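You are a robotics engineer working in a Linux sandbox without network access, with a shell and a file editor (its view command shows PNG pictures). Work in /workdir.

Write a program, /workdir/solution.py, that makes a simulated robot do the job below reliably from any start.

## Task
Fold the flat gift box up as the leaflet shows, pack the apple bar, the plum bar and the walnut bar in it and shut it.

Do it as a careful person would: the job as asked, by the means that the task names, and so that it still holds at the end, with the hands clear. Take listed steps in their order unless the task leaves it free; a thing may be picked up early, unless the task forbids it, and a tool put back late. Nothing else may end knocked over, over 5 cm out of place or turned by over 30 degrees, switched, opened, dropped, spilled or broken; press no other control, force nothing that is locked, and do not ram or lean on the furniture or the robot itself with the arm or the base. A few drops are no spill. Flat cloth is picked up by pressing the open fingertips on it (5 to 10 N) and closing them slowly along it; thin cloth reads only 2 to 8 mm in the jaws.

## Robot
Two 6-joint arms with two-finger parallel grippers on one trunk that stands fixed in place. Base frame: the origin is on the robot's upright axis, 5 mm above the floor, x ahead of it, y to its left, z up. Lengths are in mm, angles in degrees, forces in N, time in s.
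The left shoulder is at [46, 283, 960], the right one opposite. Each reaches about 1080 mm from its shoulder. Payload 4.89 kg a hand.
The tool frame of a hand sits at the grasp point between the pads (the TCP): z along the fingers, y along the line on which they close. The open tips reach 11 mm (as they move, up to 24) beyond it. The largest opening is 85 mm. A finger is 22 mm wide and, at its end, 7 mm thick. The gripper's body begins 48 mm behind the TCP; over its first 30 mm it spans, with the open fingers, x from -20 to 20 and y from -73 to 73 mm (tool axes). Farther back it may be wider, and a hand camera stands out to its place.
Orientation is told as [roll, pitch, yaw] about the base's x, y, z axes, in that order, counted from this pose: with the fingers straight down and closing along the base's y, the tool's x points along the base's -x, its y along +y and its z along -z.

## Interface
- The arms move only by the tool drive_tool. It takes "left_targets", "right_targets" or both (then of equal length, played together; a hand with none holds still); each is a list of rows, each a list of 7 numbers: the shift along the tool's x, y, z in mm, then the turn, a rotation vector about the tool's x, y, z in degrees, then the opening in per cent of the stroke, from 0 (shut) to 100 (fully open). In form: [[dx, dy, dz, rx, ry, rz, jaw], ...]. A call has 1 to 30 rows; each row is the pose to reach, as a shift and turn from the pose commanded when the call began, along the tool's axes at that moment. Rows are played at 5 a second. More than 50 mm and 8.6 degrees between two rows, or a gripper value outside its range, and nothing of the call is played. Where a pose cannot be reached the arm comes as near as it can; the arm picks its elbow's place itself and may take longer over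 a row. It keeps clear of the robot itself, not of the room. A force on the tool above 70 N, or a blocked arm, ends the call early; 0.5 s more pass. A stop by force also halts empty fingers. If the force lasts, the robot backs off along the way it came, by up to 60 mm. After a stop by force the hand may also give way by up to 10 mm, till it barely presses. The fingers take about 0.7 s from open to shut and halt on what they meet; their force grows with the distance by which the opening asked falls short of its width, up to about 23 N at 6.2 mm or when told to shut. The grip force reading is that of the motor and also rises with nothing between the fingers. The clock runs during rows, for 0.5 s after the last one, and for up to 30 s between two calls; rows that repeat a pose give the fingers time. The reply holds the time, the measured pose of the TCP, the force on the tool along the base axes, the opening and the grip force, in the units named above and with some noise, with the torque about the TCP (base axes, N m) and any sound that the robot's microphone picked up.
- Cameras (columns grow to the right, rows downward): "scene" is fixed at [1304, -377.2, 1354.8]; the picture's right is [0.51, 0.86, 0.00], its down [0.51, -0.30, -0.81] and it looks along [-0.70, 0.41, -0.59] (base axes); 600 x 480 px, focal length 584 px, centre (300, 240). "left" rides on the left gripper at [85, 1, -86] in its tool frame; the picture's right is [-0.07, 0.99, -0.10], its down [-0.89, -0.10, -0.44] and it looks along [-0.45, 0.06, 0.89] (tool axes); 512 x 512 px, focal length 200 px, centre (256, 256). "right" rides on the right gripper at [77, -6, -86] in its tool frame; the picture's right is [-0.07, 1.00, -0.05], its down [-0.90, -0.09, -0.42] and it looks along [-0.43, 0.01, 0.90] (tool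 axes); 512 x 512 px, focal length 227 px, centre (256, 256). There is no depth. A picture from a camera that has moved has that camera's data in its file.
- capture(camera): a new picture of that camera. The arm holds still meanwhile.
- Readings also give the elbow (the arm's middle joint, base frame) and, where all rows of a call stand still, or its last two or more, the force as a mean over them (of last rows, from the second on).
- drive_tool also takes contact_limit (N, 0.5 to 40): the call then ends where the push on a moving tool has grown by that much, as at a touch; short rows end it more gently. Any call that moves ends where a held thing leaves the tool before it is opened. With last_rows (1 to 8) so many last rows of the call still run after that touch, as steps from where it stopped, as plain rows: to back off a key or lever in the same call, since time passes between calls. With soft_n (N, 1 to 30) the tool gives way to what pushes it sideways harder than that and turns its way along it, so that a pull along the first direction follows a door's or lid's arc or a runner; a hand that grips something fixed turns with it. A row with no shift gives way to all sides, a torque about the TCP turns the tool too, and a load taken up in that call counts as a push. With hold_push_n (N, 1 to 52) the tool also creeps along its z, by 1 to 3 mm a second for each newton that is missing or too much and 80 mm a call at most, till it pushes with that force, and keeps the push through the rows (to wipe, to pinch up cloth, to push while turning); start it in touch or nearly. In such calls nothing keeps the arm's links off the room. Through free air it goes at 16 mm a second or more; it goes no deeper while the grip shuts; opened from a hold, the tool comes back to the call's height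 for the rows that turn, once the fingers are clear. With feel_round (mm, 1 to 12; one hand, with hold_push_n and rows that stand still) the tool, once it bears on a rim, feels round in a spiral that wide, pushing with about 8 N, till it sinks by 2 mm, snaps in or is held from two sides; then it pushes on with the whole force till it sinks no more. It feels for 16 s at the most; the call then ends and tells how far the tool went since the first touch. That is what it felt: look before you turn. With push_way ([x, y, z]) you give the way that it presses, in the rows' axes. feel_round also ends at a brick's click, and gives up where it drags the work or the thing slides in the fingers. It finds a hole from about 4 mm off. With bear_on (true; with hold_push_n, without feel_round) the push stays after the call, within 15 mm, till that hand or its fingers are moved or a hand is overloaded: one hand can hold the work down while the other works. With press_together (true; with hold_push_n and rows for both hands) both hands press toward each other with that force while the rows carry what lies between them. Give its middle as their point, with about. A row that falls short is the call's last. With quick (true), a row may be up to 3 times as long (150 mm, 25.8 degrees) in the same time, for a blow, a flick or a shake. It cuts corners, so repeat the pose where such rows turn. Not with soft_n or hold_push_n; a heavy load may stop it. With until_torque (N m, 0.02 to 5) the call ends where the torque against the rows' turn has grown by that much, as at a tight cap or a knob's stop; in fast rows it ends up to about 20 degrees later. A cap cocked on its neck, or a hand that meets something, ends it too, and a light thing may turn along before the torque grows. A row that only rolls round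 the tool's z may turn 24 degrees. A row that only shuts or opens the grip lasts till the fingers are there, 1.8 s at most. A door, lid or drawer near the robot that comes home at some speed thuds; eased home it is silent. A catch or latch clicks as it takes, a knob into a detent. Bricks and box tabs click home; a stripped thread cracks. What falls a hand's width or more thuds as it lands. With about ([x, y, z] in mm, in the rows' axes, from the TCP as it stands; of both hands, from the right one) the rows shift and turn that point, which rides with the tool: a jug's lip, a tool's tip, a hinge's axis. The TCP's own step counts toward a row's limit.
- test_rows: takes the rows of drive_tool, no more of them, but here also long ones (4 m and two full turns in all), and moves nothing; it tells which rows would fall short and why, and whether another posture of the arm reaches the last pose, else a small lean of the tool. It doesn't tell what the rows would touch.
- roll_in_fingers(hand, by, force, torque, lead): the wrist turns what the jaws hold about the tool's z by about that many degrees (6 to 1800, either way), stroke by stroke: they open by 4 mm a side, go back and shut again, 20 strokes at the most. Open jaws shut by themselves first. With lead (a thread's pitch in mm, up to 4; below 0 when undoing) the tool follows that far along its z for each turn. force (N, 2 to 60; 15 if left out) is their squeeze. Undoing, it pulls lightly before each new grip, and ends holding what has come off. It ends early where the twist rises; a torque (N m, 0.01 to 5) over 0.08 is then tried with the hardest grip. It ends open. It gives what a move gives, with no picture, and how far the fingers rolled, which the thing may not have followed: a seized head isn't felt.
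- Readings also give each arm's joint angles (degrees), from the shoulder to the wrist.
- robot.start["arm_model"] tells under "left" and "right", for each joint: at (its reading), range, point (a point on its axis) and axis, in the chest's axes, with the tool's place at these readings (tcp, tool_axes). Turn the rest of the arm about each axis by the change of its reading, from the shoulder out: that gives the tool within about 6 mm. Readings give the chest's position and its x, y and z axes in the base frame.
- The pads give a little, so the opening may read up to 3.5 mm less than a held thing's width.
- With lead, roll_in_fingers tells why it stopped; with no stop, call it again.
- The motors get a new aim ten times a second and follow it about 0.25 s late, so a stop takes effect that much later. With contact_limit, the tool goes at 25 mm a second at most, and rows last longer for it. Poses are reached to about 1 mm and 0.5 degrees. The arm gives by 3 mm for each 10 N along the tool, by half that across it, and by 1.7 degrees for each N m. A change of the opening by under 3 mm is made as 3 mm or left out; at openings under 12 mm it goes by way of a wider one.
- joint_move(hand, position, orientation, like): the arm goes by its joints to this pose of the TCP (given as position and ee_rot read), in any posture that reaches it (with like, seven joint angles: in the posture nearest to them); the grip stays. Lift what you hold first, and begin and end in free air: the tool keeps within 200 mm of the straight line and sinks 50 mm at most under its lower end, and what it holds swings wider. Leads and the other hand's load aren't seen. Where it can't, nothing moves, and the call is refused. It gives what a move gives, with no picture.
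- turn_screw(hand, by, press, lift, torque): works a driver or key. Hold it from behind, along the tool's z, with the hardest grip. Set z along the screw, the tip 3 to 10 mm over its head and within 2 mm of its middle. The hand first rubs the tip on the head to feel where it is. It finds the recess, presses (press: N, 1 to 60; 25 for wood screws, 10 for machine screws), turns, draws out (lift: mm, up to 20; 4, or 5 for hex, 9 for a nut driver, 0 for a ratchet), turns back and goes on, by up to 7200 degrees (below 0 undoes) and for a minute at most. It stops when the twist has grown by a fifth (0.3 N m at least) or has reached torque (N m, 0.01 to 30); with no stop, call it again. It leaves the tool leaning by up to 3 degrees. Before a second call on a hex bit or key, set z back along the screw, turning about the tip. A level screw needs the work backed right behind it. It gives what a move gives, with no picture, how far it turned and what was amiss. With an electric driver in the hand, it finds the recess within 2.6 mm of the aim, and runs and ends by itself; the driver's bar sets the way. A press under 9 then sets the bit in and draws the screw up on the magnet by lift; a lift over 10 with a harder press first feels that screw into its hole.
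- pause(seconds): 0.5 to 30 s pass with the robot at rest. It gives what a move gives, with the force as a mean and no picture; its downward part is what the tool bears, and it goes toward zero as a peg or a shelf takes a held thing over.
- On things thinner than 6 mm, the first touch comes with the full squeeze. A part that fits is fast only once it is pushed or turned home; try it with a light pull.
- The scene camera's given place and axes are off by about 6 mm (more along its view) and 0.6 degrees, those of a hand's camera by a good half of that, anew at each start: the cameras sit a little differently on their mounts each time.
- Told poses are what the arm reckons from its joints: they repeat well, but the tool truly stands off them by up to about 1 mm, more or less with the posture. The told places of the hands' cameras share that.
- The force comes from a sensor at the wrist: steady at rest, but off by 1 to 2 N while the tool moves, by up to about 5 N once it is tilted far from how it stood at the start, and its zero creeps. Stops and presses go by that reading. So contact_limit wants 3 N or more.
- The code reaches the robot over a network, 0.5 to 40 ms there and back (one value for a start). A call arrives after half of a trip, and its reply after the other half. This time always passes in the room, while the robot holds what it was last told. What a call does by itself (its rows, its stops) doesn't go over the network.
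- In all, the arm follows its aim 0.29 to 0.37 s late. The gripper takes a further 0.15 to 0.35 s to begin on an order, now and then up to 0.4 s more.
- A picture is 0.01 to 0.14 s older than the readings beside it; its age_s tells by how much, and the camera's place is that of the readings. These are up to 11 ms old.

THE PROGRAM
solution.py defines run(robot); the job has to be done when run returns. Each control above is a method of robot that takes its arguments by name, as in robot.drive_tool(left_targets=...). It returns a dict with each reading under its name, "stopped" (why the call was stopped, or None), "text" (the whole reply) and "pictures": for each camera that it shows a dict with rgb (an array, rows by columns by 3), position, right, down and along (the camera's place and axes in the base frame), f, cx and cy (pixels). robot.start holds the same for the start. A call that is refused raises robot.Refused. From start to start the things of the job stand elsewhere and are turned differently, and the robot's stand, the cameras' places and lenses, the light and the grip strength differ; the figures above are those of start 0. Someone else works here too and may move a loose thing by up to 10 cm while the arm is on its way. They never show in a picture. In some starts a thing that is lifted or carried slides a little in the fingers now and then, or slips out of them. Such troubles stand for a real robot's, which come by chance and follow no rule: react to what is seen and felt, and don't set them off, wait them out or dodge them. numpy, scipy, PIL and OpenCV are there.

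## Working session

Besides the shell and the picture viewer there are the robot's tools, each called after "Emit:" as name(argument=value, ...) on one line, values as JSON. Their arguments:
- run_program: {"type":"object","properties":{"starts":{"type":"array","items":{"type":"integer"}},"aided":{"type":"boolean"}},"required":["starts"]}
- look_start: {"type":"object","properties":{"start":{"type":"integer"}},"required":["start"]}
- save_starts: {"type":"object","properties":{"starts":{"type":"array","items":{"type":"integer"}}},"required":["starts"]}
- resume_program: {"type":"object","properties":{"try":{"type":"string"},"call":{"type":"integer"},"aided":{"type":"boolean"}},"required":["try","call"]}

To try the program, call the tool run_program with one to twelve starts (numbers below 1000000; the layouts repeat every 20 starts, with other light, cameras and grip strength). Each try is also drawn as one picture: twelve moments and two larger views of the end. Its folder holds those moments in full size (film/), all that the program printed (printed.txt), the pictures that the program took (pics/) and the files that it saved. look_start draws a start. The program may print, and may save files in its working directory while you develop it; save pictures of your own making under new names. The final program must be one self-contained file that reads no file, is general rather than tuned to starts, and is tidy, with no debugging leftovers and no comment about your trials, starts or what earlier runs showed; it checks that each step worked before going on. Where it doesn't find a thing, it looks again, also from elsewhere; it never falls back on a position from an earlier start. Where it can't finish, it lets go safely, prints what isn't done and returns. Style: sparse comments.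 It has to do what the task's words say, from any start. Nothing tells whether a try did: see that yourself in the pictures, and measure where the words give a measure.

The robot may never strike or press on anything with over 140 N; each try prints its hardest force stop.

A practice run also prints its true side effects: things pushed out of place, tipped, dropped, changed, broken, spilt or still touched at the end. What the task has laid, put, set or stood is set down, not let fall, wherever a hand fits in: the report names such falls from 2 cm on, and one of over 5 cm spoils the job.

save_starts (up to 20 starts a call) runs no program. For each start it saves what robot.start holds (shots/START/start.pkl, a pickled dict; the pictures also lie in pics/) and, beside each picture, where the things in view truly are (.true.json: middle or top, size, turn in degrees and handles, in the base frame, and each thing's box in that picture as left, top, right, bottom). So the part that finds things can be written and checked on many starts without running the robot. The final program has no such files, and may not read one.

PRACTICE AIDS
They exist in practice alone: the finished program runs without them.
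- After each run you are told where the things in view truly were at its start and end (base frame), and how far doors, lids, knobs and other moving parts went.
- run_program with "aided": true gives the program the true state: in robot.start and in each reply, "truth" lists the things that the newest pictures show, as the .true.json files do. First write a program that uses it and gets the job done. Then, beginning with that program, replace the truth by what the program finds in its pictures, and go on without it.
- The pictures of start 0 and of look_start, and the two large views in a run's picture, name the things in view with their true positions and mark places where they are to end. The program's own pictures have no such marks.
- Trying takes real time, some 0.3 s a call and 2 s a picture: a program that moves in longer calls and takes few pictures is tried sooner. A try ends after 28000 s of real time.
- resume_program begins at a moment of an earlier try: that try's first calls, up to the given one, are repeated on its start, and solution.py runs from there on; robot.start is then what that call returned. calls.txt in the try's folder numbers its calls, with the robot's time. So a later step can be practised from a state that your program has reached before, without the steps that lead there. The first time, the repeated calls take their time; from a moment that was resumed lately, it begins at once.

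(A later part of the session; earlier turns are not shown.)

```bash
cd /workdir/dev && cat b_blank.py c_vision.py
```

```text
# ---------------------------------------------------------------- the box's pattern
# Box frame: u across the base, v from the front wall toward the lid, w up from the table.

CARD = 3.0
SIDE_U, EAR_V, END_V, WALL = 81.5, 83.2, 86.6, 48.0
INNER_LENGTH = 52.3
LID_V, LID_LENGTH, WING_U, RIM = 134.6, 163.3, 77.0, 40.0
FLAP_V = LID_V + LID_LENGTH
Slab = namedtuple("Slab", "rot shift outline sure")


def pattern():
    """For each panel its parent, the way it points from its crease, and its flat outline."""
    def strip(v0, v1, u0, u1):
        return [(u0, v0), (u1, v1), (-u1, v1), (-u0, v0)]

    panels = {
        "base": (None, Y, strip(-END_V, END_V, SIDE_U, SIDE_U)),
        "front": ("base", -Y, strip(-END_V, -134.5, 83, 83)),
        "top": ("front", -Y, strip(-134.5, -141.4, 79, 79)),
        "inner": ("top", -Y, strip(-141.4, -187, 79, 76)),
        "back": ("base", Y, strip(END_V, LID_V, SIDE_U, SIDE_U)),
        "lid": ("back", Y, strip(LID_V, FLAP_V, WING_U, WING_U)),
        "flap": ("lid", Y, strip(FLAP_V, FLAP_V + RIM, 72, 61)),
    }
    wing = [(77, 140), (91, 147), (103, 159), (112, 173), (117, 187), (117, 277), (77, 293)]
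    for s in (1, -1):
        panels["side", s] = ("base", X * s, [(s * SIDE_U, EAR_V), (s * 129.5, EAR_V),
                                             (s * 129.5, -EAR_V), (s * SIDE_U, -EAR_V)])
        panels["wing", s] = ("lid", X * s, [(s * u, v) for u, v in wing])
        for e, end in ((1, 138), (-1, 142)):
            ear = [(84.5, EAR_V), (128, EAR_V), (128, end - 16), (118, end), (84.5, end)]
            panels["ear", s, e] = (("side", s), Y * e, [(s * u, e * v) for u, v in ear])
    return panels


PANELS = pattern()


def folded(folds):
    """Where each panel lies in the box frame at these crease angles."""
    slabs = {None: Slab(np.eye(3), np.zeros(3), None, True)}
    for name, (parent, outward, outline) in PANELS.items():
        angle, on = folds.get(name, 0), slabs[parent]
        hinge, spin = vec(*outline[0], CARD / 2), turn(np.cross(outward, UP), angle)
        slabs[name] = Slab(on.rot @ spin, on.shift + on.rot @ (hinge - spin @ hinge),
                           cv2.convexHull(np.float32(outline))[:, 0].astype(float), on.sure and angle in (0, 90))
    del slabs[None]
    return slabs


def on_slab(slab, flat, w=CARD / 2):
    return np.c_[flat, np.full(len(flat), w)] @ slab.rot.T + slab.shift


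def within(outline, flat):
    edges, to = np.roll(outline, -1, 0) - outline, flat[..., None, :] - outline
    return (edges[:, 0] * to[..., 1] - edges[:, 1] * to[..., 0] >= -1e-6).all(-1)


def along_outline(outline, step):
    """Points along a polygon's edges, and the edges' directions there."""
    points, ways = [], []
    for a, b in zip(outline, np.roll(outline, -1, 0)):
        count = int(np.linalg.norm(b - a) / step) + 1
        points += [a + (b - a) * (i + 0.5) / count for i in range(count)]
        ways += [unit(b - a)] * count
    return np.array(points), np.array(ways)


def rim_points(slabs, step=10):
    return np.vstack([on_slab(s, along_outline(s.outline, step)[0]) for s in slabs.values()])


def face_points(slab, step=5):
    (u0, v0), (u1, v1) = slab.outline.min(0), slab.outline.max(0)
    flat = np.mgrid[u0 + 3:u1 - 2:step, v0 + 3:v1 - 2:step].reshape(2, -1).T
    return on_slab(slab, flat[within(slab.outline, flat)])


def strikes(slabs, eye, rays):
    """Which rays from the eye (box frame) may meet the card; panels at an unsure angle count as thick."""
    struck = np.zeros(rays.shape[:-1], bool)
    for slab in slabs.values():
        origin, ways = (eye - slab.shift) @ slab.rot, rays @ slab.rot
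        for w in (0, CARD / 2, CARD) if slab.sure else (-8, CARD / 2, CARD + 8):
            far = (w - origin[2]) / (ways[..., 2] + 1e-12)
            struck |= (far > 0) & within(slab.outline, origin[:2] + far[..., None] * ways[..., :2])
    return struck


# ---------------------------------------------------------------- vision

WARM, GREEN, LIGHT = range(3)
BAR_LENGTH, BAR_WIDTH, BAR_HEIGHT = 101.0, 34.5, 17.0
BAR_HUES = {"apple": (32, 95), "plum": (-135, -70), "walnut": (-18, 22)}
Bar = namedtuple("Bar", "frame length width whole")


def is_card(warm, green, *_):
    return (np.abs(warm) < 0.16) & (np.abs(green) < 0.12)


def is_table(warm, green, light, table):
    return (np.abs(warm / table[WARM] - 1.05) < 0.25) & (np.abs(green - table[GREEN]) < 0.1) & (light < table[LIGHT] + 0.25)


def is_paper(warm, green, light, table):
    return (np.abs(warm / table[WARM] - 0.5) < 0.3) & (np.abs(green) < 0.13) & (light > table[LIGHT] / 3)


def is_pale(warm, green, light, table):
    return (warm < table[WARM] / 3) & (light > table[LIGHT] + 0.3)


class View:
    """A picture as warmth, greenness and lightness, with the camera that took it."""

    def __init__(self, camera, picture, error):
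        self.camera = camera
        red, green, blue = np.moveaxis(np.log(cv2.GaussianBlur(np.float32(picture["rgb"]), (0, 0), 0.7) + 8), 2, 0)
        self.tones = np.dstack([red - blue, green - (red + blue) / 2, (red + green + blue) / 3])
        self.focal, self.middle = picture["f"], vec(picture["cx"], picture["cy"])
        self.told = vec(*picture["position"]), np.column_stack([picture[k] for k in ("right", "down", "along")])
        self.correct(error)

    def correct(self, error):
        eye, axes = self.told
        self.eye = eye + axes @ error[:3]
        self.axes = axes @ Rotation.from_rotvec(error[3:], degrees=True).as_matrix()

    def project(self, points):
        p = (points - self.eye) @ self.axes
        return np.where(p[..., 2:] > 20, self.middle + self.focal * p[..., :2] / np.maximum(p[..., 2:], 20), -1e4)

    def rays(self, pixels):
        return (pixels - self.middle) / self.focal @ self.axes[:, :2].T + self.axes[:, 2]

    def sample(self, pixels):
        """Tones at these pixels; NaN outside the picture."""
        grid = np.float32(pixels - 0.5).reshape(len(pixels), -1, 2)
        tones = cv2.remap(self.tones, grid, None, cv2.INTER_LINEAR, borderValue=(np.nan,) * 3)
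        return tones.reshape(*pixels.shape[:-1], 3)

    def at(self, points):
        return self.sample(self.project(points))


class Grid:
    """A level square of cells, rows along x and columns along y."""

    def __init__(self, middle, half, step):
        self.corner, self.step = vec(*middle) - (half, half, 0), step
        self.points = self.corner + np.moveaxis(np.mgrid[0:2 * half + 0.1:step, 0:2 * half + 0.1:step, 0:1], 0, -1)[:, :, 0]

    def cells(self, points):
        return np.clip(np.rint((points - self.corner)[..., :2] / self.step), 0, len(self.points) - 1).astype(np.int32)

    def read(self, image, points):
        cells = self.cells(points)
        return image[cells[..., 0], cells[..., 1]]

    def cover(self, polygons):
        mask = np.zeros(self.points.shape[:2], np.uint8)
        for polygon in polygons:
            cv2.fillConvexPoly(mask, cv2.convexHull(self.cells(polygon)[:, ::-1].copy()), 1)
        return mask > 0

    def depth(self, mask):
        """Distance from the mask's border, positive inside."""
        inside, outside = (cv2.distanceTransform(np.uint8(m), cv2.DIST_L2, 5) for m in (mask, ~mask))
        return np.clip(inside - outside, -250, 250) * self.step

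    def match(self, images, half, stencils, yaws):
        """The frame at which stencils(grid, frame) gather the most of the images, and how much."""
        patch, best = Grid((0, 0, 0), half, self.step), (None, -np.inf)
        for yaw in yaws:
            scores = sum(cv2.filter2D(np.float32(image), -1, np.float32(stencil), borderType=cv2.BORDER_CONSTANT)
                         for image, stencil in zip(images, stencils(patch, Frame((0, 0, 0), yaw))))
            if scores.max() > best[1]:
                best = Frame(self.points.reshape(-1, 3)[scores.argmax()], yaw), scores.max()
        return best


def rectangle(x0, x1, y0, y1, z=0.0):
    return np.array([(x0, y0, z), (x1, y0, z), (x1, y1, z), (x0, y1, z)])


def contrast(inside, outside):
    return inside / inside.sum() - outside / outside.sum()


def blend(layers):
    """Mean of the layers where they are known, else zero."""
    layers = np.array(layers, float)
    return np.nansum(layers, 0) / np.maximum(np.isfinite(layers).sum(0), 1)


def outline_marks(view, box, slabs, reach):
    """Points on the box's silhouette, their outward normals in the picture, and where the picture has the edge."""
    points, ahead = [], []
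    for slab in slabs.values():
        flat, ways = along_outline(slab.outline, 7)
        for w in (0, CARD) if slab.sure else ():
            points.append(on_slab(slab, flat, w))
            ahead.append(on_slab(slab, flat + ways, w))
    points, ahead = np.vstack(points), np.vstack(ahead)
    pixels = view.project(box.world(points))
    normals = (view.project(box.world(ahead)) - pixels)[:, ::-1] * (1, -1)
    normals /= np.linalg.norm(normals, axis=1, keepdims=True) + 1e-9
    probes = pixels[:, None] + normals[:, None] * vec(-6, -3, -0.15, 0.15, 3, 6)[:, None]
    card = strikes(slabs, box.local(view.eye), view.rays(probes) @ box.axes)
    sense = card[:, :3].sum(1) - card[:, 3:].sum(1)
    keep = np.abs(sense) == 3
    points, pixels, normals = points[keep], pixels[keep], (normals * sense[:, None] / 3)[keep]
    if not keep.any():
        return points, normals, pixels

    steps = np.arange(-40, 40.1, 0.5)
    tones = view.sample(pixels[:, None] + normals[:, None] * steps[:, None])
    kernel = np.float32([[0, 0, 1, 1, 1, 1, 0.6] + [0] * 8]) / 4.6
    inner, outer = cv2.filter2D(tones, -1, kernel), cv2.filter2D(tones, -1, kernel[:, ::-1].copy())
    bright = np.nanpercentile(np.r_[inner[:, len(steps) // 2, LIGHT], 0], 80)
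    lit = (inner[..., LIGHT] > bright - 0.6) & (outer[..., LIGHT] > bright - 0.7)
    span = np.maximum(reach * view.focal / np.linalg.norm(box.world(points) - view.eye, axis=1), 2.5)[:, None]
    drop = np.where(lit & (np.abs(steps) <= span), (inner - outer)[..., WARM], 0)
    peak = (drop * (1 - 0.25 * np.abs(steps) / span)).argmax(1)
    height = drop[np.arange(len(drop)), peak, None]
    weight = np.maximum(drop - 0.6 * height, 0) * (np.abs(steps - steps[peak, None]) < 3) + 1e-12
    offset = np.where(height[:, 0] > 0.14, weight @ steps / weight.sum(1), np.nan)
    seen = lit[:, len(steps) // 2]
    return points[seen], normals[seen], (pixels + normals * offset[:, None])[seen]


def misses(view, box, marks):
    points, normals, edges = marks
    return ((view.project(box.world(points)) - edges) * normals).sum(1)


class Eyes:
    def __init__(self, robot):
        self.robot = robot
        self.errors = {camera: np.zeros(6) for camera in ("scene", "left", "right")}
        self.card, self.table = {}, {}

    def view(self, camera, picture=None):
        picture = picture or self.robot.capture(camera=camera)["pictures"][camera]
        return View(camera, picture, self.errors[camera])

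    def search(self, views, slabs, near, half, swing):
        """The box's rough place near a frame on the table, from its outline against the cooler table."""
        grid, layers = Grid(near.origin, half, 5), []
        for view in views:
            tones = view.at(grid.points)
            warm = np.where(tones[..., LIGHT] > np.percentile(view.tones[..., LIGHT], 75) - 0.6, tones[..., WARM], np.nan)
            warm -= np.nanpercentile(np.r_[warm.ravel(), 0], 15)
            layers.append(np.interp(warm, [0, 0.35, 0.65, 0.9], [-1, 1, 1, -1]))

        def stencils(patch, frame):
            inside = patch.cover(frame.world(on_slab(s, s.outline)) for s in slabs.values())
            return [contrast(inside, ~inside & (patch.depth(inside) > -22))]

        return grid.match([blend(layers)], 380, stencils, near.yaw + np.arange(-swing, swing, 3))[0]

    def fit(self, views, box, slabs, reaches, height_doubt=0.01, calibrate=False):
        """Lay the box's silhouette on the pictures' edges; if asked, also find how the cameras sit."""
        cameras = sorted({v.camera for v in views}) if calibrate else []
        doubts = np.concatenate([(30, 30, height_doubt, 10)] + [
            vec(3, 3, 4, 0.35, 0.35, 0.35) * (2 if c == "scene" else 1) for c in cameras])
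        state = np.concatenate([np.zeros(4)] + [self.errors[c] for c in cameras])

        def apply(x):
            self.errors.update(zip(cameras, x[4:].reshape(-1, 6).copy()))
            for view in views:
                view.correct(self.errors[view.camera])
            return Frame(box.origin + x[:3], box.yaw + x[3])

        def residuals(x, marks, scale):
            frame = apply(x)
            miss = np.nan_to_num(np.concatenate([misses(v, frame, m) for v, m in zip(views, marks)]))
            return np.r_[np.sign(miss) * np.sqrt(np.log1p((miss / scale) ** 2)), x / doubts]

        for reach in reaches:
            frame = apply(state)
            marks = [outline_marks(v, frame, slabs, reach) for v in views]
            state = least_squares(residuals, state, x_scale=doubts, args=(marks, max(1, reach / 4)), max_nfev=15).x
        return apply(state)

    def agreement(self, views, box, slabs):
        """The share of the silhouette that the pictures bear out, in the direction where it is least."""
        shares = np.zeros((2, 2))
        for view in views:
            marks = outline_marks(view, box, slabs, 4)
            miss = np.nan_to_num(misses(view, box, marks), nan=99)
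            pixels = view.project(box.world(marks[0]))
            for share, way in zip(shares, (X, Y)):
                slope = np.abs(((view.project(box.world(marks[0] + way)) - pixels) * marks[1]).sum(1))
                share += slope @ (np.abs(miss) < 2), slope.sum()
        return (shares[:, 0] / (shares[:, 1] + 2)).min()

    def learn_tones(self, views, box):
        """Note the tones of the flat card and of the table in each camera: colours are judged against them."""
        grid = Grid(box.origin, 400, 5)
        depth = grid.depth(grid.cover(box.world(on_slab(s, s.outline)) for s in folded({}).values()))
        for camera in {v.camera for v in views}:
            card, table = (np.vstack([v.at(grid.points[where]) for v in views if v.camera == camera])
                           for where in (depth > 8, (depth < -10) & (depth > -70)))
            card, table = (tones[np.isfinite(tones[:, WARM])] for tones in (card, table))
            if len(card) > 400:
                card = np.median(card[card[:, WARM] > np.percentile(card[:, WARM], 80) - 0.1], 0)
                table = table[(table[:, LIGHT] > card[LIGHT] - 0.75) & (table[:, WARM] < card[WARM] - 0.2)]
                if len(table) > 100:
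                    table = table[table[:, WARM] < np.percentile(table[:, WARM], 15) + 0.08]
                    self.card[camera], self.table[camera] = card, np.median(table, 0) - card

    def share(self, views, points, test):
        """In what share of the views that see each point its tones, less the card's, pass the test."""
        votes = [np.full(points.shape[:-1], np.nan)]
        for view in views:
            if view.camera in self.card:
                tones = np.moveaxis(view.at(points) - self.card[view.camera], -1, 0)
                votes.append(np.where(tones[LIGHT] > -0.8, test(*tones, self.table[view.camera]), np.nan))
        return blend(votes)

    def bare_table(self, views, box):
        """The corners of what the views show of the table round the box."""
        grid = Grid(box.origin, 700, 5)
        bare = grid.depth(self.share(views, grid.points, is_table) > 0.6) > 8
        _, parts = cv2.connectedComponents(np.uint8(bare), connectivity=4)
        near = parts[grid.cover([box.world(rectangle(-170, 170, -220, 370))]) & bare]
        points = np.vstack([grid.points[np.isin(parts, np.flatnonzero(np.bincount(near) > 30))], box.origin])
        return points[cv2.convexHull(np.float32(points[:, :2]), returnPoints=False).ravel()]

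    def find_leaflet(self, views, box):
        """The middle of the leaflet's foot, y toward its back; None if there is none."""
        grid = Grid(box.origin, 700, 5)
        paper = self.share(views, grid.points, is_paper) - self.share(views, grid.points, is_table)

        def stencils(patch, frame):
            def strip(half, y0, y1):
                return patch.cover([frame.world(rectangle(-half, half, y0, y1))])

            foot = strip(LEAFLET_HALF, 3, 20)
            return [2 * contrast(foot, strip(LEAFLET_HALF, -25, -3))
                    + contrast(foot & ~strip(LEAFLET_HALF - 50, 0, 25), strip(LEAFLET_HALF + 50, 3, 20) & ~foot)]

        def likeness(found):
            frame, score = found
            face = frame.world(np.mgrid[-200:201:8, 0.03:1:0.03].reshape(2, -1).T @ [X, LEAFLET_SLOPE])
            facing = [view for view in views if frame.local(view.eye) @ np.cross(X, LEAFLET_SLOPE) > 0]
            blank, printed = (self.share(facing, face, test).mean() for test in (is_paper, is_card))
            return score + 3 * min(blank / 0.6, printed / 0.15, 1)

        best = max((grid.match([paper], 270, stencils, range(yaw, yaw + 20, 2)) for yaw in range(0, 360, 20)), key=likeness)
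        return best[0] if likeness(best) > 5.5 else None

    def bar_maps(self, views, name, box, slabs, grid):
        """Where the views show a bar's colour, where a label or glare, and where the table or the box."""
        def tinted(warm, green, light, table):
            tint = warm - table[WARM] / 2 + 1j * (green + 0.02)
            return (np.abs(tint) > 0.13) & (np.digitize(np.angle(tint, deg=True), BAR_HUES[name]) == 1)

        def shadow(view, slab):
            rays = box.world(on_slab(slab, slab.outline)) - view.eye
            return view.eye + rays * (grid.corner[2] - view.eye[2]) / rays[:, 2:]

        coloured, pale, ground, seen = maps = np.zeros((4, *grid.points.shape[:2]))
        for view in views:
            on_box = grid.depth(grid.cover(shadow(view, slab) for slab in slabs.values())) > -7
            card = self.share([view], grid.points, lambda warm, green, *_: (warm < 0.2) & (np.abs(green) < 0.12)) * on_box
            coloured += self.share([view], grid.points, tinted) * (1 - card)
            pale += self.share([view], grid.points, is_pale)
            ground += np.maximum(self.share([view], grid.points, is_table), card)
            seen += self.share([view], grid.points, lambda *_: True)
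        return maps[:3] / np.maximum(seen, 1)

    def find_bar(self, views, name, box, slabs, middle, half, allowed):
        """The bar of this name within so many mm of a point on the table, or None."""
        def stencils(patch, frame):
            along, across, _ = np.moveaxis(np.abs(frame.local(patch.points)), -1, 0)
            body, label = (along < BAR_LENGTH / 2 - 2) & (across < BAR_WIDTH / 2 - 2), (along < 20) & (across < 9)
            around = (along < 75) & (across < 42) & ((along > 62) | (across > 28))
            return contrast(body & (along > 28), around) - label / label.sum() / 2, contrast(around, body) / 2

        grid = Grid(middle + UP * BAR_HEIGHT, half, 3)
        coloured, _, ground = self.bar_maps(views, name, box, slabs, grid)
        frame, score = grid.match([coloured * allowed(grid.points), ground], 90, stencils, range(0, 180, 6))
        if score < 0.7:
            return None
        grid = Grid(frame.origin, 80, 1)
        coloured, pale, _ = self.bar_maps(views, name, box, slabs, grid)
        mask = (coloured + pale > 0.45) & allowed(grid.points) & grid.cover([frame.world(rectangle(-66, 66, -27, 27))])
        count, parts = cv2.connectedComponents(cv2.morphologyEx(np.uint8(mask), cv2.MORPH_OPEN, np.ones((5, 5), np.uint8)))
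        mask = np.isin(parts, [i for i in range(1, count) if coloured[parts == i].sum() > 100])
        if not mask.any():
            return None
        centre, sides, yaw = cv2.minAreaRect(np.float32(grid.points[mask][:, :2]))
        if abs(max(sides) - BAR_LENGTH) > 16 or abs(min(sides) - BAR_WIDTH) > 10:
            return Bar(Frame((*frame.origin[:2], middle[2]), frame.yaw), BAR_LENGTH, BAR_WIDTH, False)
        return Bar(Frame((*centre, middle[2]), yaw + 90 * (sides[0] < sides[1])), max(sides), min(sides), True)
```

```bash
cd /workdir/dev && cat d_reach.py f_poses.py g_bench.py
```

```text
# ---------------------------------------------------------------- reach

BASES = {"left": vec(60, 420, 960), "right": vec(60, -420, 960)}
UPPER_ARM, FOREARM, WRIST_SIDE, WRIST_LINK, TOOL_LENGTH = 425.0, 392.0, 134.0, 100.0, 242.0
HAND_BALLS = np.array([(0, 0, 8, 15), (0, 20, -30, 22), (0, -20, -30, 22), (0, 45, -62, 24), (0, -45, -62, 24),
                       (0, 0, -95, 42), (-20, 0, -130, 42), (0, 0, -170, 45), (0, 0, -215, 45), (78, 0, -100, 26)], float)
LEAFLET_HALF, LEAFLET_SLOPE = 210.0, vec(0, 153, 265)
Posture = namedtuple("Posture", "spare span roll balls radii")


def posture(hand, pos, rot):
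    """Reach to spare and in use (mm), wrist roll and covering balls of an arm at any array of tool poses."""
    def dot(a, b):
        return (a * b).sum(-1)

    side, base = (1 if hand == "left" else -1), BASES[hand]
    fingers = rot[..., 2]
    centre = pos - TOOL_LENGTH * fingers - base
    radius = np.maximum(np.hypot(centre[..., 0], centre[..., 1]), WRIST_SIDE)
    pan = np.arctan2(centre[..., 1], centre[..., 0]) + side * np.arcsin(WRIST_SIDE / radius)
    ahead = np.stack([np.cos(pan), np.sin(pan), 0 * pan], -1)
    left = np.cross(UP, ahead)
    link = np.cross(fingers, left)
    link /= np.linalg.norm(link, axis=-1, keepdims=True)
    knee = centre - WRIST_LINK * link
    out, up = dot(knee, ahead), knee[..., 2]
    span = np.hypot(out, up)
    rise = np.arctan2(up, out) + np.arccos(np.clip(
        (UPPER_ARM ** 2 + span ** 2 - FOREARM ** 2) / (2 * UPPER_ARM * span), -1, 1))
    elbow = UPPER_ARM * (ahead * np.cos(rise)[..., None] + UP * np.sin(rise)[..., None])
    wrist, inward = knee + side * 127 * left, -side * 138 * left
    links = [(inward, inward + elbow, 70, 9), (inward + elbow, elbow, 74, 4), (elbow, wrist, 64, 10),
             (wrist + side * 20 * left, wrist, 64, 1), (wrist, knee, 57, 4), (knee, centre, 57, 3),
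             (centre, centre - 20 * fingers, 57, 2)]
    balls = [base + a + t * (b - a) for a, b, _, count in links for t in np.linspace(0, 1, count)]
    balls += [pos + rot @ ball[:3] for ball in HAND_BALLS]
    radii = np.r_[[r for _, _, r, count in links for _ in range(count)], HAND_BALLS[:, 3]]
    roll = np.degrees(np.arctan2(dot(rot[..., 1], link), -dot(rot[..., 0], link)))
    trunk = base[0] + np.minimum(knee[..., 0], centre[..., 0]) - np.interp(up, [-120, -100, -88], [210, 180, 130])
    shoulder = out - np.interp(up, [-120, -80, 20, 130], [178, 150, 150, 97])
    spare = np.minimum.reduce([UPPER_ARM + FOREARM - span, shoulder, trunk, 4 * (175 - np.abs(roll))])
    return Posture(spare, span, roll, np.stack(balls, -2), radii)


def leaflet_gap(leaflet, points):
    if leaflet is None:
        return np.full(points.shape[:-1], np.inf)
    p = leaflet.local(points)
    height = np.clip(p @ LEAFLET_SLOPE / (LEAFLET_SLOPE @ LEAFLET_SLOPE), 0, 1)
    nearest = np.clip(p[..., :1], -LEAFLET_HALF, LEAFLET_HALF) * X + height[..., None] * LEAFLET_SLOPE
    return np.linalg.norm(p - nearest, axis=-1)


def arms_gap(one, other):
    """The room between two arms, less a margin round their thick links."""
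    radii = one.radii + 25 * (one.radii > 60)
    return np.min([(np.linalg.norm(one.balls - other.balls[..., [i], :], axis=-1) - radii).min(-1) - radius
                   for i, radius in enumerate(radii)], 0)


def lack(value, wanted):
    return np.maximum(wanted - value, 0) ** 2


def stacked(poses):
    return np.array([p.pos for p in poses]), np.array([p.rot for p in poses])


def bar_gap(bar, points):
    beyond = np.abs(bar.frame.local(points)) - (bar.length / 2, bar.width / 2, BAR_HEIGHT)
    return np.linalg.norm(np.maximum(beyond, 0), axis=-1) + np.minimum(beyond.max(-1), 0)


def finger_points(pose):
    """Points on the outside of the fingertips and knuckles."""
    levels = [(11, 0, 0), (11, 13, 6), (18, 31, 43)]
    points = [(x * half, y * (pose.gap / 2 + out), tip_reach(pose.gap) - up)
              for half, out, up in levels for x in (-1, 0, 1) for y in (-1, 1)]
    return pose.pos + np.array(points) @ pose.rot.T


# ---------------------------------------------------------------- hand poses, in the box frame

BOX = Frame((0, 0, 0), 0)


class Crease:
    """A crease whose panel is worked with the side of the shut fingers; x points out over the flat panel."""

    def __init__(self, foot, yaw, length, camera, tilt=0.0):
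        self.frame, self.length, self.camera, self.tilt = Frame(foot, yaw), length, camera, tilt

    def finger(self, out, up, tilt=0.0):
        """The fingertips' edge that faces the crease at (out, up) from its foot."""
        return self.frame.pose((out, 0, up), lean(X, tilt), self.camera, 0.0, self.camera * (-11, -7, 0))

    def beside(self, up=0.0):
        return self.finger(self.length + 4, up)

    def prying(self, angle, slack, force):
        """The aim that keeps up the push on the edge, given how far the arm gave way at the table."""
        return self.finger((self.length + slack[0]) * cos(angle) - 3 * sin(angle),
                           (self.length - 0.27 * force) * sin(angle) + slack[2] + 2 * cos(angle))

    def scooping(self, angle):
        return self.finger((self.length - 5) * cos(angle), max(2, self.length * sin(angle) - 11))

    def holding(self, angle, lag=11.0):
        """The panel held at this angle, the fingertips `lag` short of its edge."""
        tilt = np.interp(angle, [70, 140], [0, self.tilt])
        edge = self.length * vec(cos(angle), sin(angle)) + CARD / 2 * vec(sin(angle), 1 - cos(angle))
        back = min(tilt, 90 - angle)
        return self.finger(*(edge - lag * vec(sin(back), cos(back))), tilt)


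class Hand:
    """s is the sign of u on this hand's side of the box, far the sign of v away from the robot."""

    def __init__(self, name, box):
        self.name, self.far = name, 1 if box.axes[0, 1] > 0 else -1
        self.s = self.far if name == "right" else -self.far
        self.out = X * self.s

    def at(self, u, v, w):
        return BOX.pose((self.s * u, v, w), -UP, self.out)

    def watching(self, v=0.0):
        return self.at(135, v, 95)

    def holding(self, u, v, w, gap=45.0):
        return BOX.pose((self.s * u, v, w), lean(self.out, 25), self.out, gap, (11, 0, 0))

    def side(self, v=0.0):
        return Crease((self.s * SIDE_U, v, 0), 90 - 90 * self.s, WALL, X, 20)

    def inner(self, u=0.0):
        return Crease((self.s * u, -END_V - WALL, 0), -90, INNER_LENGTH, X * self.far)

    def wing(self, v=0.0):
        return Crease((self.s * WING_U, 230 + v, 0), 90 - 90 * self.s, RIM, X, 10)

    def flap(self, u=0.0):
        return Crease((self.s * (15 + u), FLAP_V, 0), 90, RIM, -X * self.far)

    def at_ear(self, end, angle, w=26.0):
        along, normal = vec(-self.s * sin(angle), end * cos(angle), 0), vec(self.s * cos(angle), end * sin(angle), 0)
        clear = CARD / 2 + 11 * abs(normal[0]) + 9 * abs(normal[1])
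        crease = vec(self.s * (SIDE_U + 0.105 * w), end * EAR_V, w)
        return BOX.pose(crease + along * 42 + normal * clear, lean(self.out, 6), self.out)

    def at_front(self, out, up, gap=0.0, tilt=0.0, u=24.0):
        """The outer pad's lower edge at (out, up) from the front crease."""
        return BOX.pose((self.s * u, -END_V - out, up + 1), lean(-Y, tilt) - self.out * 0.2, self.out,
                        gap, (0, self.s * gap / 2, 0))

    def astride(self, w, gap):
        return BOX.pose((self.s * SIDE_U, 0, w), -UP, -Y * self.far, gap)

    def round_side(self, angle, w, gap):
        """Astride the side wall while the tray is tipped up by this angle about the back wall's crease."""
        hinge, spin = vec(0, END_V, CARD / 2), turn(X, -angle)
        return BOX.pose(hinge + spin @ (vec(self.s * SIDE_U, -5, w) - hinge), spin @ lean(-Y, 37), -Y * self.far, gap)

    def on_rim(self, w):
        return BOX.pose((self.s * 45, -EAR_V, w), lean(self.out * 0.4 - Y, 35), self.out)

    def off_rim(self):
        return [between(moved(self.on_rim(80), self.out * 40), self.at(135, -EAR_V, 85), t) for t in (0, 0.5, 1)]

    def round_flap(self, angle, w, gap, slack=0.0):
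        """Astride the standing flap while the lid and back wall are lifted by this angle."""
        hinge, spin = vec(0, END_V, CARD / 2), turn(X, angle)
        return BOX.pose(hinge + spin @ (vec(self.s * 40, FLAP_V + slack, w) - hinge), spin @ -UP, self.out, gap)

    def behind_lid(self, angle):
        return Crease((self.s * 55, END_V, 0), 90, WALL + LID_LENGTH, -X * self.far).holding(angle, 20)

    def behind_back(self, out, up):
        return Crease((self.s * 25, END_V + CARD / 2, 0), 90, WALL, -X * self.far).finger(out, up)

    def over_wing(self, ajar, u, spread=1.0):
        """One finger on the lid that stands so far ajar, the other beside its wing, u from the middle."""
        gap, skew = 50 * spread, 27 * spread
        along, normal = vec(0, -cos(ajar), sin(ajar)), vec(0, sin(ajar), cos(ajar))
        across = self.out * cos(skew) - normal * sin(skew)
        corner = vec(self.s * u, END_V, CARD / 2 + WALL) + along * 132 + normal * (CARD / 2 - gap * sin(skew))
        way = self.s * self.far
        return BOX.pose(corner, across * across[2] - UP, np.cross(across, UP) * way, gap, (11 * self.far, -way * gap / 2, 0))

    def over_flap(self, ajar, beyond):
        """One finger on the lid, the other before its flap, so far beyond the flap's crease."""
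        gap, skew = 52, 25
        along, normal = vec(0, -cos(ajar), sin(ajar)), vec(0, sin(ajar), cos(ajar))
        corner = (vec(self.s * 30, END_V, CARD / 2 + WALL) + along * (LID_LENGTH + beyond)
                  + normal * (CARD / 2 - gap * sin(skew)))
        return BOX.pose(corner, lean(-Y, skew - ajar) - self.out * 0.15, self.out, gap, (11, self.s * gap / 2, 0))


def tray_pairs(lead, aid):
    """The far-flung poses of the work on the tray, as the two hands take them together."""
    def alone(hand):
        return [hand.side().beside(), *[hand.at_ear(end, angle) for end in (1, -1) for angle in (-42, 20)]]

    front = [lead.inner().beside(), lead.inner().beside(70), lead.at_front(124, 4), lead.at_front(75, 88, 50, 28),
             lead.at_front(85, 80, 70, 42), lead.at_front(45, 32, 70, 42)]
    return ([(pose, aid.holding(25, 0, 0)) for pose in alone(lead)] + [(lead.holding(25, 0, 0), pose) for pose in alone(aid)]
            + [(pose, aid.holding(35, 36, 0)) for pose in front] + [(lead.at_front(1, 19), aid.holding(58, -EAR_V, WALL))])


def lid_pairs(lead, aid):
    pinned = [lead.round_side(0, 80, 0), *[lead.round_side(angle, 28, 0) for angle in (0, 25, 90)],
              lead.wing().beside(), lead.flap().beside()]
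    return [*[(lead.holding(25, 200, 0), pose) for pose in (aid.wing().beside(), aid.wing().holding(140))],
            *[(pose, aid.holding(25, 200, 0)) for pose in pinned], (lead.watching(), aid.watching())]


def shutting_pairs(lead, aid):
    rear = [lead.round_flap(55, 18, 0), *map(lead.behind_lid, (8, 35, 60, 90))]
    return [(lead.flap().beside(75), aid.on_rim(80)), *[(pose, aid.on_rim(WALL)) for pose in rear],
            *[(lead.over_wing(58, 105), pose) for pose in aid.off_rim()], (lead.watching(), aid.watching()),
            (lead.over_wing(58, 105), aid.over_wing(68, 150)), (lead.over_wing(18, 86), aid.over_wing(18, 86)),
            (lead.over_wing(18, 86), aid.over_flap(18, 25)), (lead.behind_back(0, 30), aid.over_flap(18, -6)),
            (lead.behind_back(0, 30), aid.over_flap(0, 25))]


# ---------------------------------------------------------------- the workplace

TABLE_GUESS = Frame((650, -50, 740), 0)
DOWNWARD = np.diag([-1.0, 1.0, -1.0])
LOOKOUTS = [((620, 120), (600, -240)), ((760, 200), (760, -120)), ((450, 60), (450, -300))]
PARKS = {"left": (430, 400), "right": (430, -480)}
HIGH = 1090.0


def apart(one, other):
    return np.linalg.norm(one.origin - other.origin) + 2 * abs(wrap(one.yaw - other.yaw))


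class Bench:
    """Knows where things are, and takes the hands there."""

    def __init__(self, robot):
        self.arms, self.eyes = Arms(robot), Eyes(robot)
        self.views = [self.eyes.view(*item) for item in robot.start["pictures"].items()]
        self.box, self.folds, self.bars, self.table_corners = TABLE_GUESS, {}, {}, []
        self.leaflet = self.table = self.hands = None

    def other(self, hand):
        return self.hands[hand is self.hands[0]]

    def strain(self, name, pos, rot, room=30):
        """How near poses come to the end of the reach or to the leaflet; 0 is comfortable."""
        arm = posture(name, pos, rot)
        gaps = (leaflet_gap(self.leaflet, arm.balls) - arm.radii).min(-1)
        # A tightly folded arm is not to bear on the table.
        bearing = pos[..., 2] < self.box.origin[2] + 25
        return (lack(arm.spare, 35) + 40 * lack(arm.spare, 14) + 3 * bearing * lack(arm.span, 250)
                + lack(gaps, room) + 20 * lack(gaps, room / 2)).sum(-1)

    def crowding(self, poses, but=None):
        """How near the fingers come to the bars on the table."""
        points = np.vstack([finger_points(p) for p in poses])
        return sum(20 * lack(bar_gap(bar, points).min(), 6) for name, bar in self.bars.items() if name != but)

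    def route(self, name, goal, over):
        """A way to a pose with the fingertips at least so high, clear of the leaflet and the wrist's stop."""
        idle = next(posture(h, *aim[:2]) for h, aim in self.arms.aim.items() if h != name)
        routes, lowest = [], self.box.origin[2] + over + tip_reach(0)
        ends = [raised(pose, lowest) for pose in (self.arms.aim[name], goal)]
        times = np.linspace(0, 1, 25)
        ramp = np.interp(times, [0, 1 / 6, 5 / 6, 1], [0, 1, 1, 0])
        for rise, profile, twist in product(sweep(0, HIGH + 50 - lowest, 65), (ramp, np.ones(25)), (0, 360, -360)):
            path = [raised(between(*ends, t, twist), lowest + rise * share) for t, share in zip(times, profile)]
            arm = posture(name, *stacked(path))
            cost = (self.strain(name, *stacked(path), 55) + lack(arms_gap(arm, idle), 15).sum() + 5 * rise
                    + 2 * abs(twist) + 1e7 * (np.abs(np.diff(arm.roll)).max() > 180))
            routes.append((cost, [ends[0], *(path[::4] if rise or twist else ends), goal]))
        return min(routes, key=lambda r: r[0])[1]

    def fly(self, name, goal, over=80):
        self.arms.go(name, *self.route(name, goal, over))

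    def travel(self, hand, goal, over=80):
        self.fly(hand.name, self.box.place(goal), over)

    def go(self, hand, *poses, step=40.0):
        self.arms.go(hand.name, *map(self.box.place, poses), step=step)

    def attempt(self, hand, *poses, step=40.0):
        return self.arms.drive({hand.name: [self.box.place(p) for p in poses]}, step)

    def go_both(self, poses_of, step=20.0):
        if not self.arms.drive({h.name: [self.box.place(p) for p in poses_of(h)] for h in self.hands}, step):
            raise Failed("the hands were held up")

    def park(self, name):
        goal = Pose(vec(*PARKS[name], HIGH), DOWNWARD, 0.0)
        if np.linalg.norm(self.arms.aim[name].pos - goal.pos) > 20:
            self.fly(name, goal, 90)

    def look(self, *cameras):
        self.views = [self.eyes.view(c) for c in cameras or ("left", "right", "scene")]
        return self.views

    def look_around(self):
        """Yields the newest pictures, and then new ones from other places."""
        yield self.views
        for spots in LOOKOUTS:
            for name in PARKS:
                self.park(name)
            for name, spot in zip(PARKS, spots):
                self.fly(name, Pose(vec(*spot, HIGH), DOWNWARD, FULL_GAP))
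            yield self.look()

    def map_table(self):
        """Add the newest pictures to self.table, which tells how far points lie inside the table's edge."""
        self.table_corners += list(self.eyes.bare_table(self.views, self.box))
        grid = Grid(self.box.origin, 700, 5)
        inside = grid.depth(grid.cover([np.array(self.table_corners)])) + 20
        self.table = lambda points: grid.read(inside, points)

    def find_blank(self):
        flat = folded({})
        for views in self.look_around():
            box = self.eyes.search(views, flat, TABLE_GUESS, 600, 180)
            box = self.eyes.fit(views, box, flat, (25, 12, 5), height_doubt=10, calibrate=True)
            if self.eyes.agreement(views, box, flat) > 0.55:
                self.eyes.learn_tones(views, box)
                self.box, self.hands = box, [Hand(name, box) for name in PARKS]
                self.leaflet = self.eyes.find_leaflet(views, box)
                self.map_table()
                if self.leaflet:
                    return
        if not self.hands:
            raise Failed("the flat box is not to be seen")

    def survey(self):
        """Find the blank, the table's height and how the cameras sit."""
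        flat, eyes = folded({}), self.eyes
        for _ in range(3):
            self.find_blank()
            sets = []
            for u, v, w, swing in ((115, 20, 200, 70), (105, 0, 110, 0), (85, -50, 55, 25)):
                for hand in sorted(self.hands, key=lambda h: h.s * self.box.local(self.arms.aim[h.name].pos)[0]):
                    camera = hand.out * cos(swing) - Y * hand.far * sin(swing)
                    self.travel(hand, BOX.pose((hand.s * u, hand.far * v, w), -UP, camera), 0)
                sets.append(self.look("left", "right"))
            height = self.feel_table()
            sets.append(self.look())
            views = sum(sets, [])
            box = eyes.fit(views, Frame((*self.box.origin[:2], height), self.box.yaw), flat, (12, 6, 3), calibrate=True)
            if min(eyes.agreement(pictures, box, flat) for pictures in sets) > 0.55:
                self.box = box
                eyes.learn_tones(views, box)
                for name in BAR_HUES:
                    self.spot_bar(name, views)
                return
        raise Failed("the flat box could not be measured")

    def feel_table(self):
        hand = min(self.hands, key=lambda h: self.strain(h.name, *stacked([self.box.place(h.at(50, 0, 0))])))
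        self.travel(self.other(hand), self.other(hand).watching())
        self.travel(hand, hand.at(50, 0, CARD + 12), 40)
        if self.arms.press(hand.name, -UP, 8, 30) < 4:
            raise Failed("the table is not where it was seen")
        height = self.arms.tip(hand.name)[2] - CARD
        self.travel(hand, hand.watching())
        return height

    def seek(self, views):
        slabs, eyes = folded(self.folds), self.eyes
        starts = self.box, eyes.search(views, slabs, self.box, 450, 42)
        found = [eyes.fit(views, start, slabs, (25, 12, 5, 3)) for start in starts]
        shares = [eyes.agreement(views, box, slabs) - 0.2 * (apart(box, self.box) > 18) for box in found]
        return found[np.argmax(shares)] if max(shares) > 0.27 else None

    def seek_around(self):
        stands = dict(self.arms.aim)
        for box in filter(None, map(self.seek, self.look_around())):
            for name in PARKS:
                self.park(name)
            for name, pose in stands.items():
                self.fly(name, pose)
            return box
        raise Failed("the box is lost from sight")

    def track(self, *cameras, held=False):
        """Measure the box anew; gives how far it has moved."""
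        slabs, before = folded(self.folds), self.box
        box = self.eyes.fit(self.look(*cameras), before, slabs, (9, 4))
        if self.eyes.agreement(self.views, box, slabs) < 0.5:
            box = self.seek(self.look()) or (before if held else self.seek_around())
        self.box = box
        return apart(box, before)

    def shows(self, panel, otherwise):
        """Whether the newest pictures show a panel, against the table, where it would be with other crease angles."""
        slabs, seen, card = folded(self.folds), 3, 0
        points = face_points(folded({**self.folds, **otherwise})[panel])
        for view in self.views:
            eye = self.box.local(view.eye)
            behind = self.box.world(eye + (points - eye) * eye[2] / (eye[2] - points[:, 2:]))
            telling = ~strikes(slabs, eye, points - eye) & (self.table(behind) > 25)
            seen += self.eyes.share([view], self.box.world(points), lambda *_: True) @ telling
            card += self.eyes.share([view], self.box.world(points), is_card) @ telling
        return card > seen / 2

    def spot_bar(self, name, views, middle=None, half=560):
        def allowed(points):
            x, y, _ = np.moveaxis(self.leaflet.local(points), -1, 0) if self.leaflet else -Y
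            return (self.table(points) > 15) & ((y < 0) | (np.abs(x) > LEAFLET_HALF + 1.5 * y))

        middle = self.box.origin if middle is None else middle
        bar = self.eyes.find_bar(views, name, self.box, folded(self.folds), middle, half, allowed)
        if bar:
            self.bars[name] = bar
        return bar

    def best_place(self, pairs_of, shifts, turns, rests):
        """Where the box should lie for some work, and which hand should lead it."""
        self.map_table()
        rim, frames, efforts = rim_points(folded(self.folds), 25), [self.box], [0]
        for shift, angle in product(shifts, turns):
            way = [Frame(self.box.origin + t * shift, self.box.yaw + t * angle) for t in (0.25, 0.5, 0.75, 1)]
            swept = np.array([frame.world(rim) for frame in way])
            if self.table(way[-1].world(rests)).min() > 0 and leaflet_gap(self.leaflet, swept).min() > 25:
                frames.append(way[-1])
                efforts.append(200 + np.linalg.norm(shift) + 2 * abs(angle)
                               + sum(3 * lack(bar_gap(bar, swept).min(-1), 5).sum() for bar in self.bars.values()))
        origins, axes = np.array([f.origin for f in frames]), np.array([f.axes for f in frames])
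        costs = vec(efforts, efforts)
        for cost, lead in zip(costs, self.hands):
            arms, hands = [], (lead, self.other(lead))
            for hand, (pos, rot) in zip(hands, map(stacked, zip(*pairs_of(*hands)))):
                pos, rot = origins[:, None] + pos @ axes.transpose(0, 2, 1), axes[:, None] @ rot
                cost += self.strain(hand.name, pos, rot)
                cost += sum(lack(bar_gap(bar, pos + rot[..., 2] * 15), 22).sum(-1) for bar in self.bars.values())
                arms.append(posture(hand.name, pos, rot))
            cost += 5 * lack(arms_gap(*arms), 15).sum(-1)
        lead, place = np.unravel_index(costs.argmin(), costs.shape)
        return frames[place], self.hands[lead]

    def way_to(self, place, pose):
        """A pose carried along with the box on its way to a place."""
        shift, angle = place.origin - self.box.origin, wrap(place.yaw - self.box.yaw)
        return [Frame(self.box.origin + t * shift, self.box.yaw + t * angle).place(pose) for t in np.linspace(0, 1, 9)]

    def easiest(self, poses_of):
        return min(self.hands, key=lambda hand: self.strain(hand.name, *stacked(poses_of(hand))))
```

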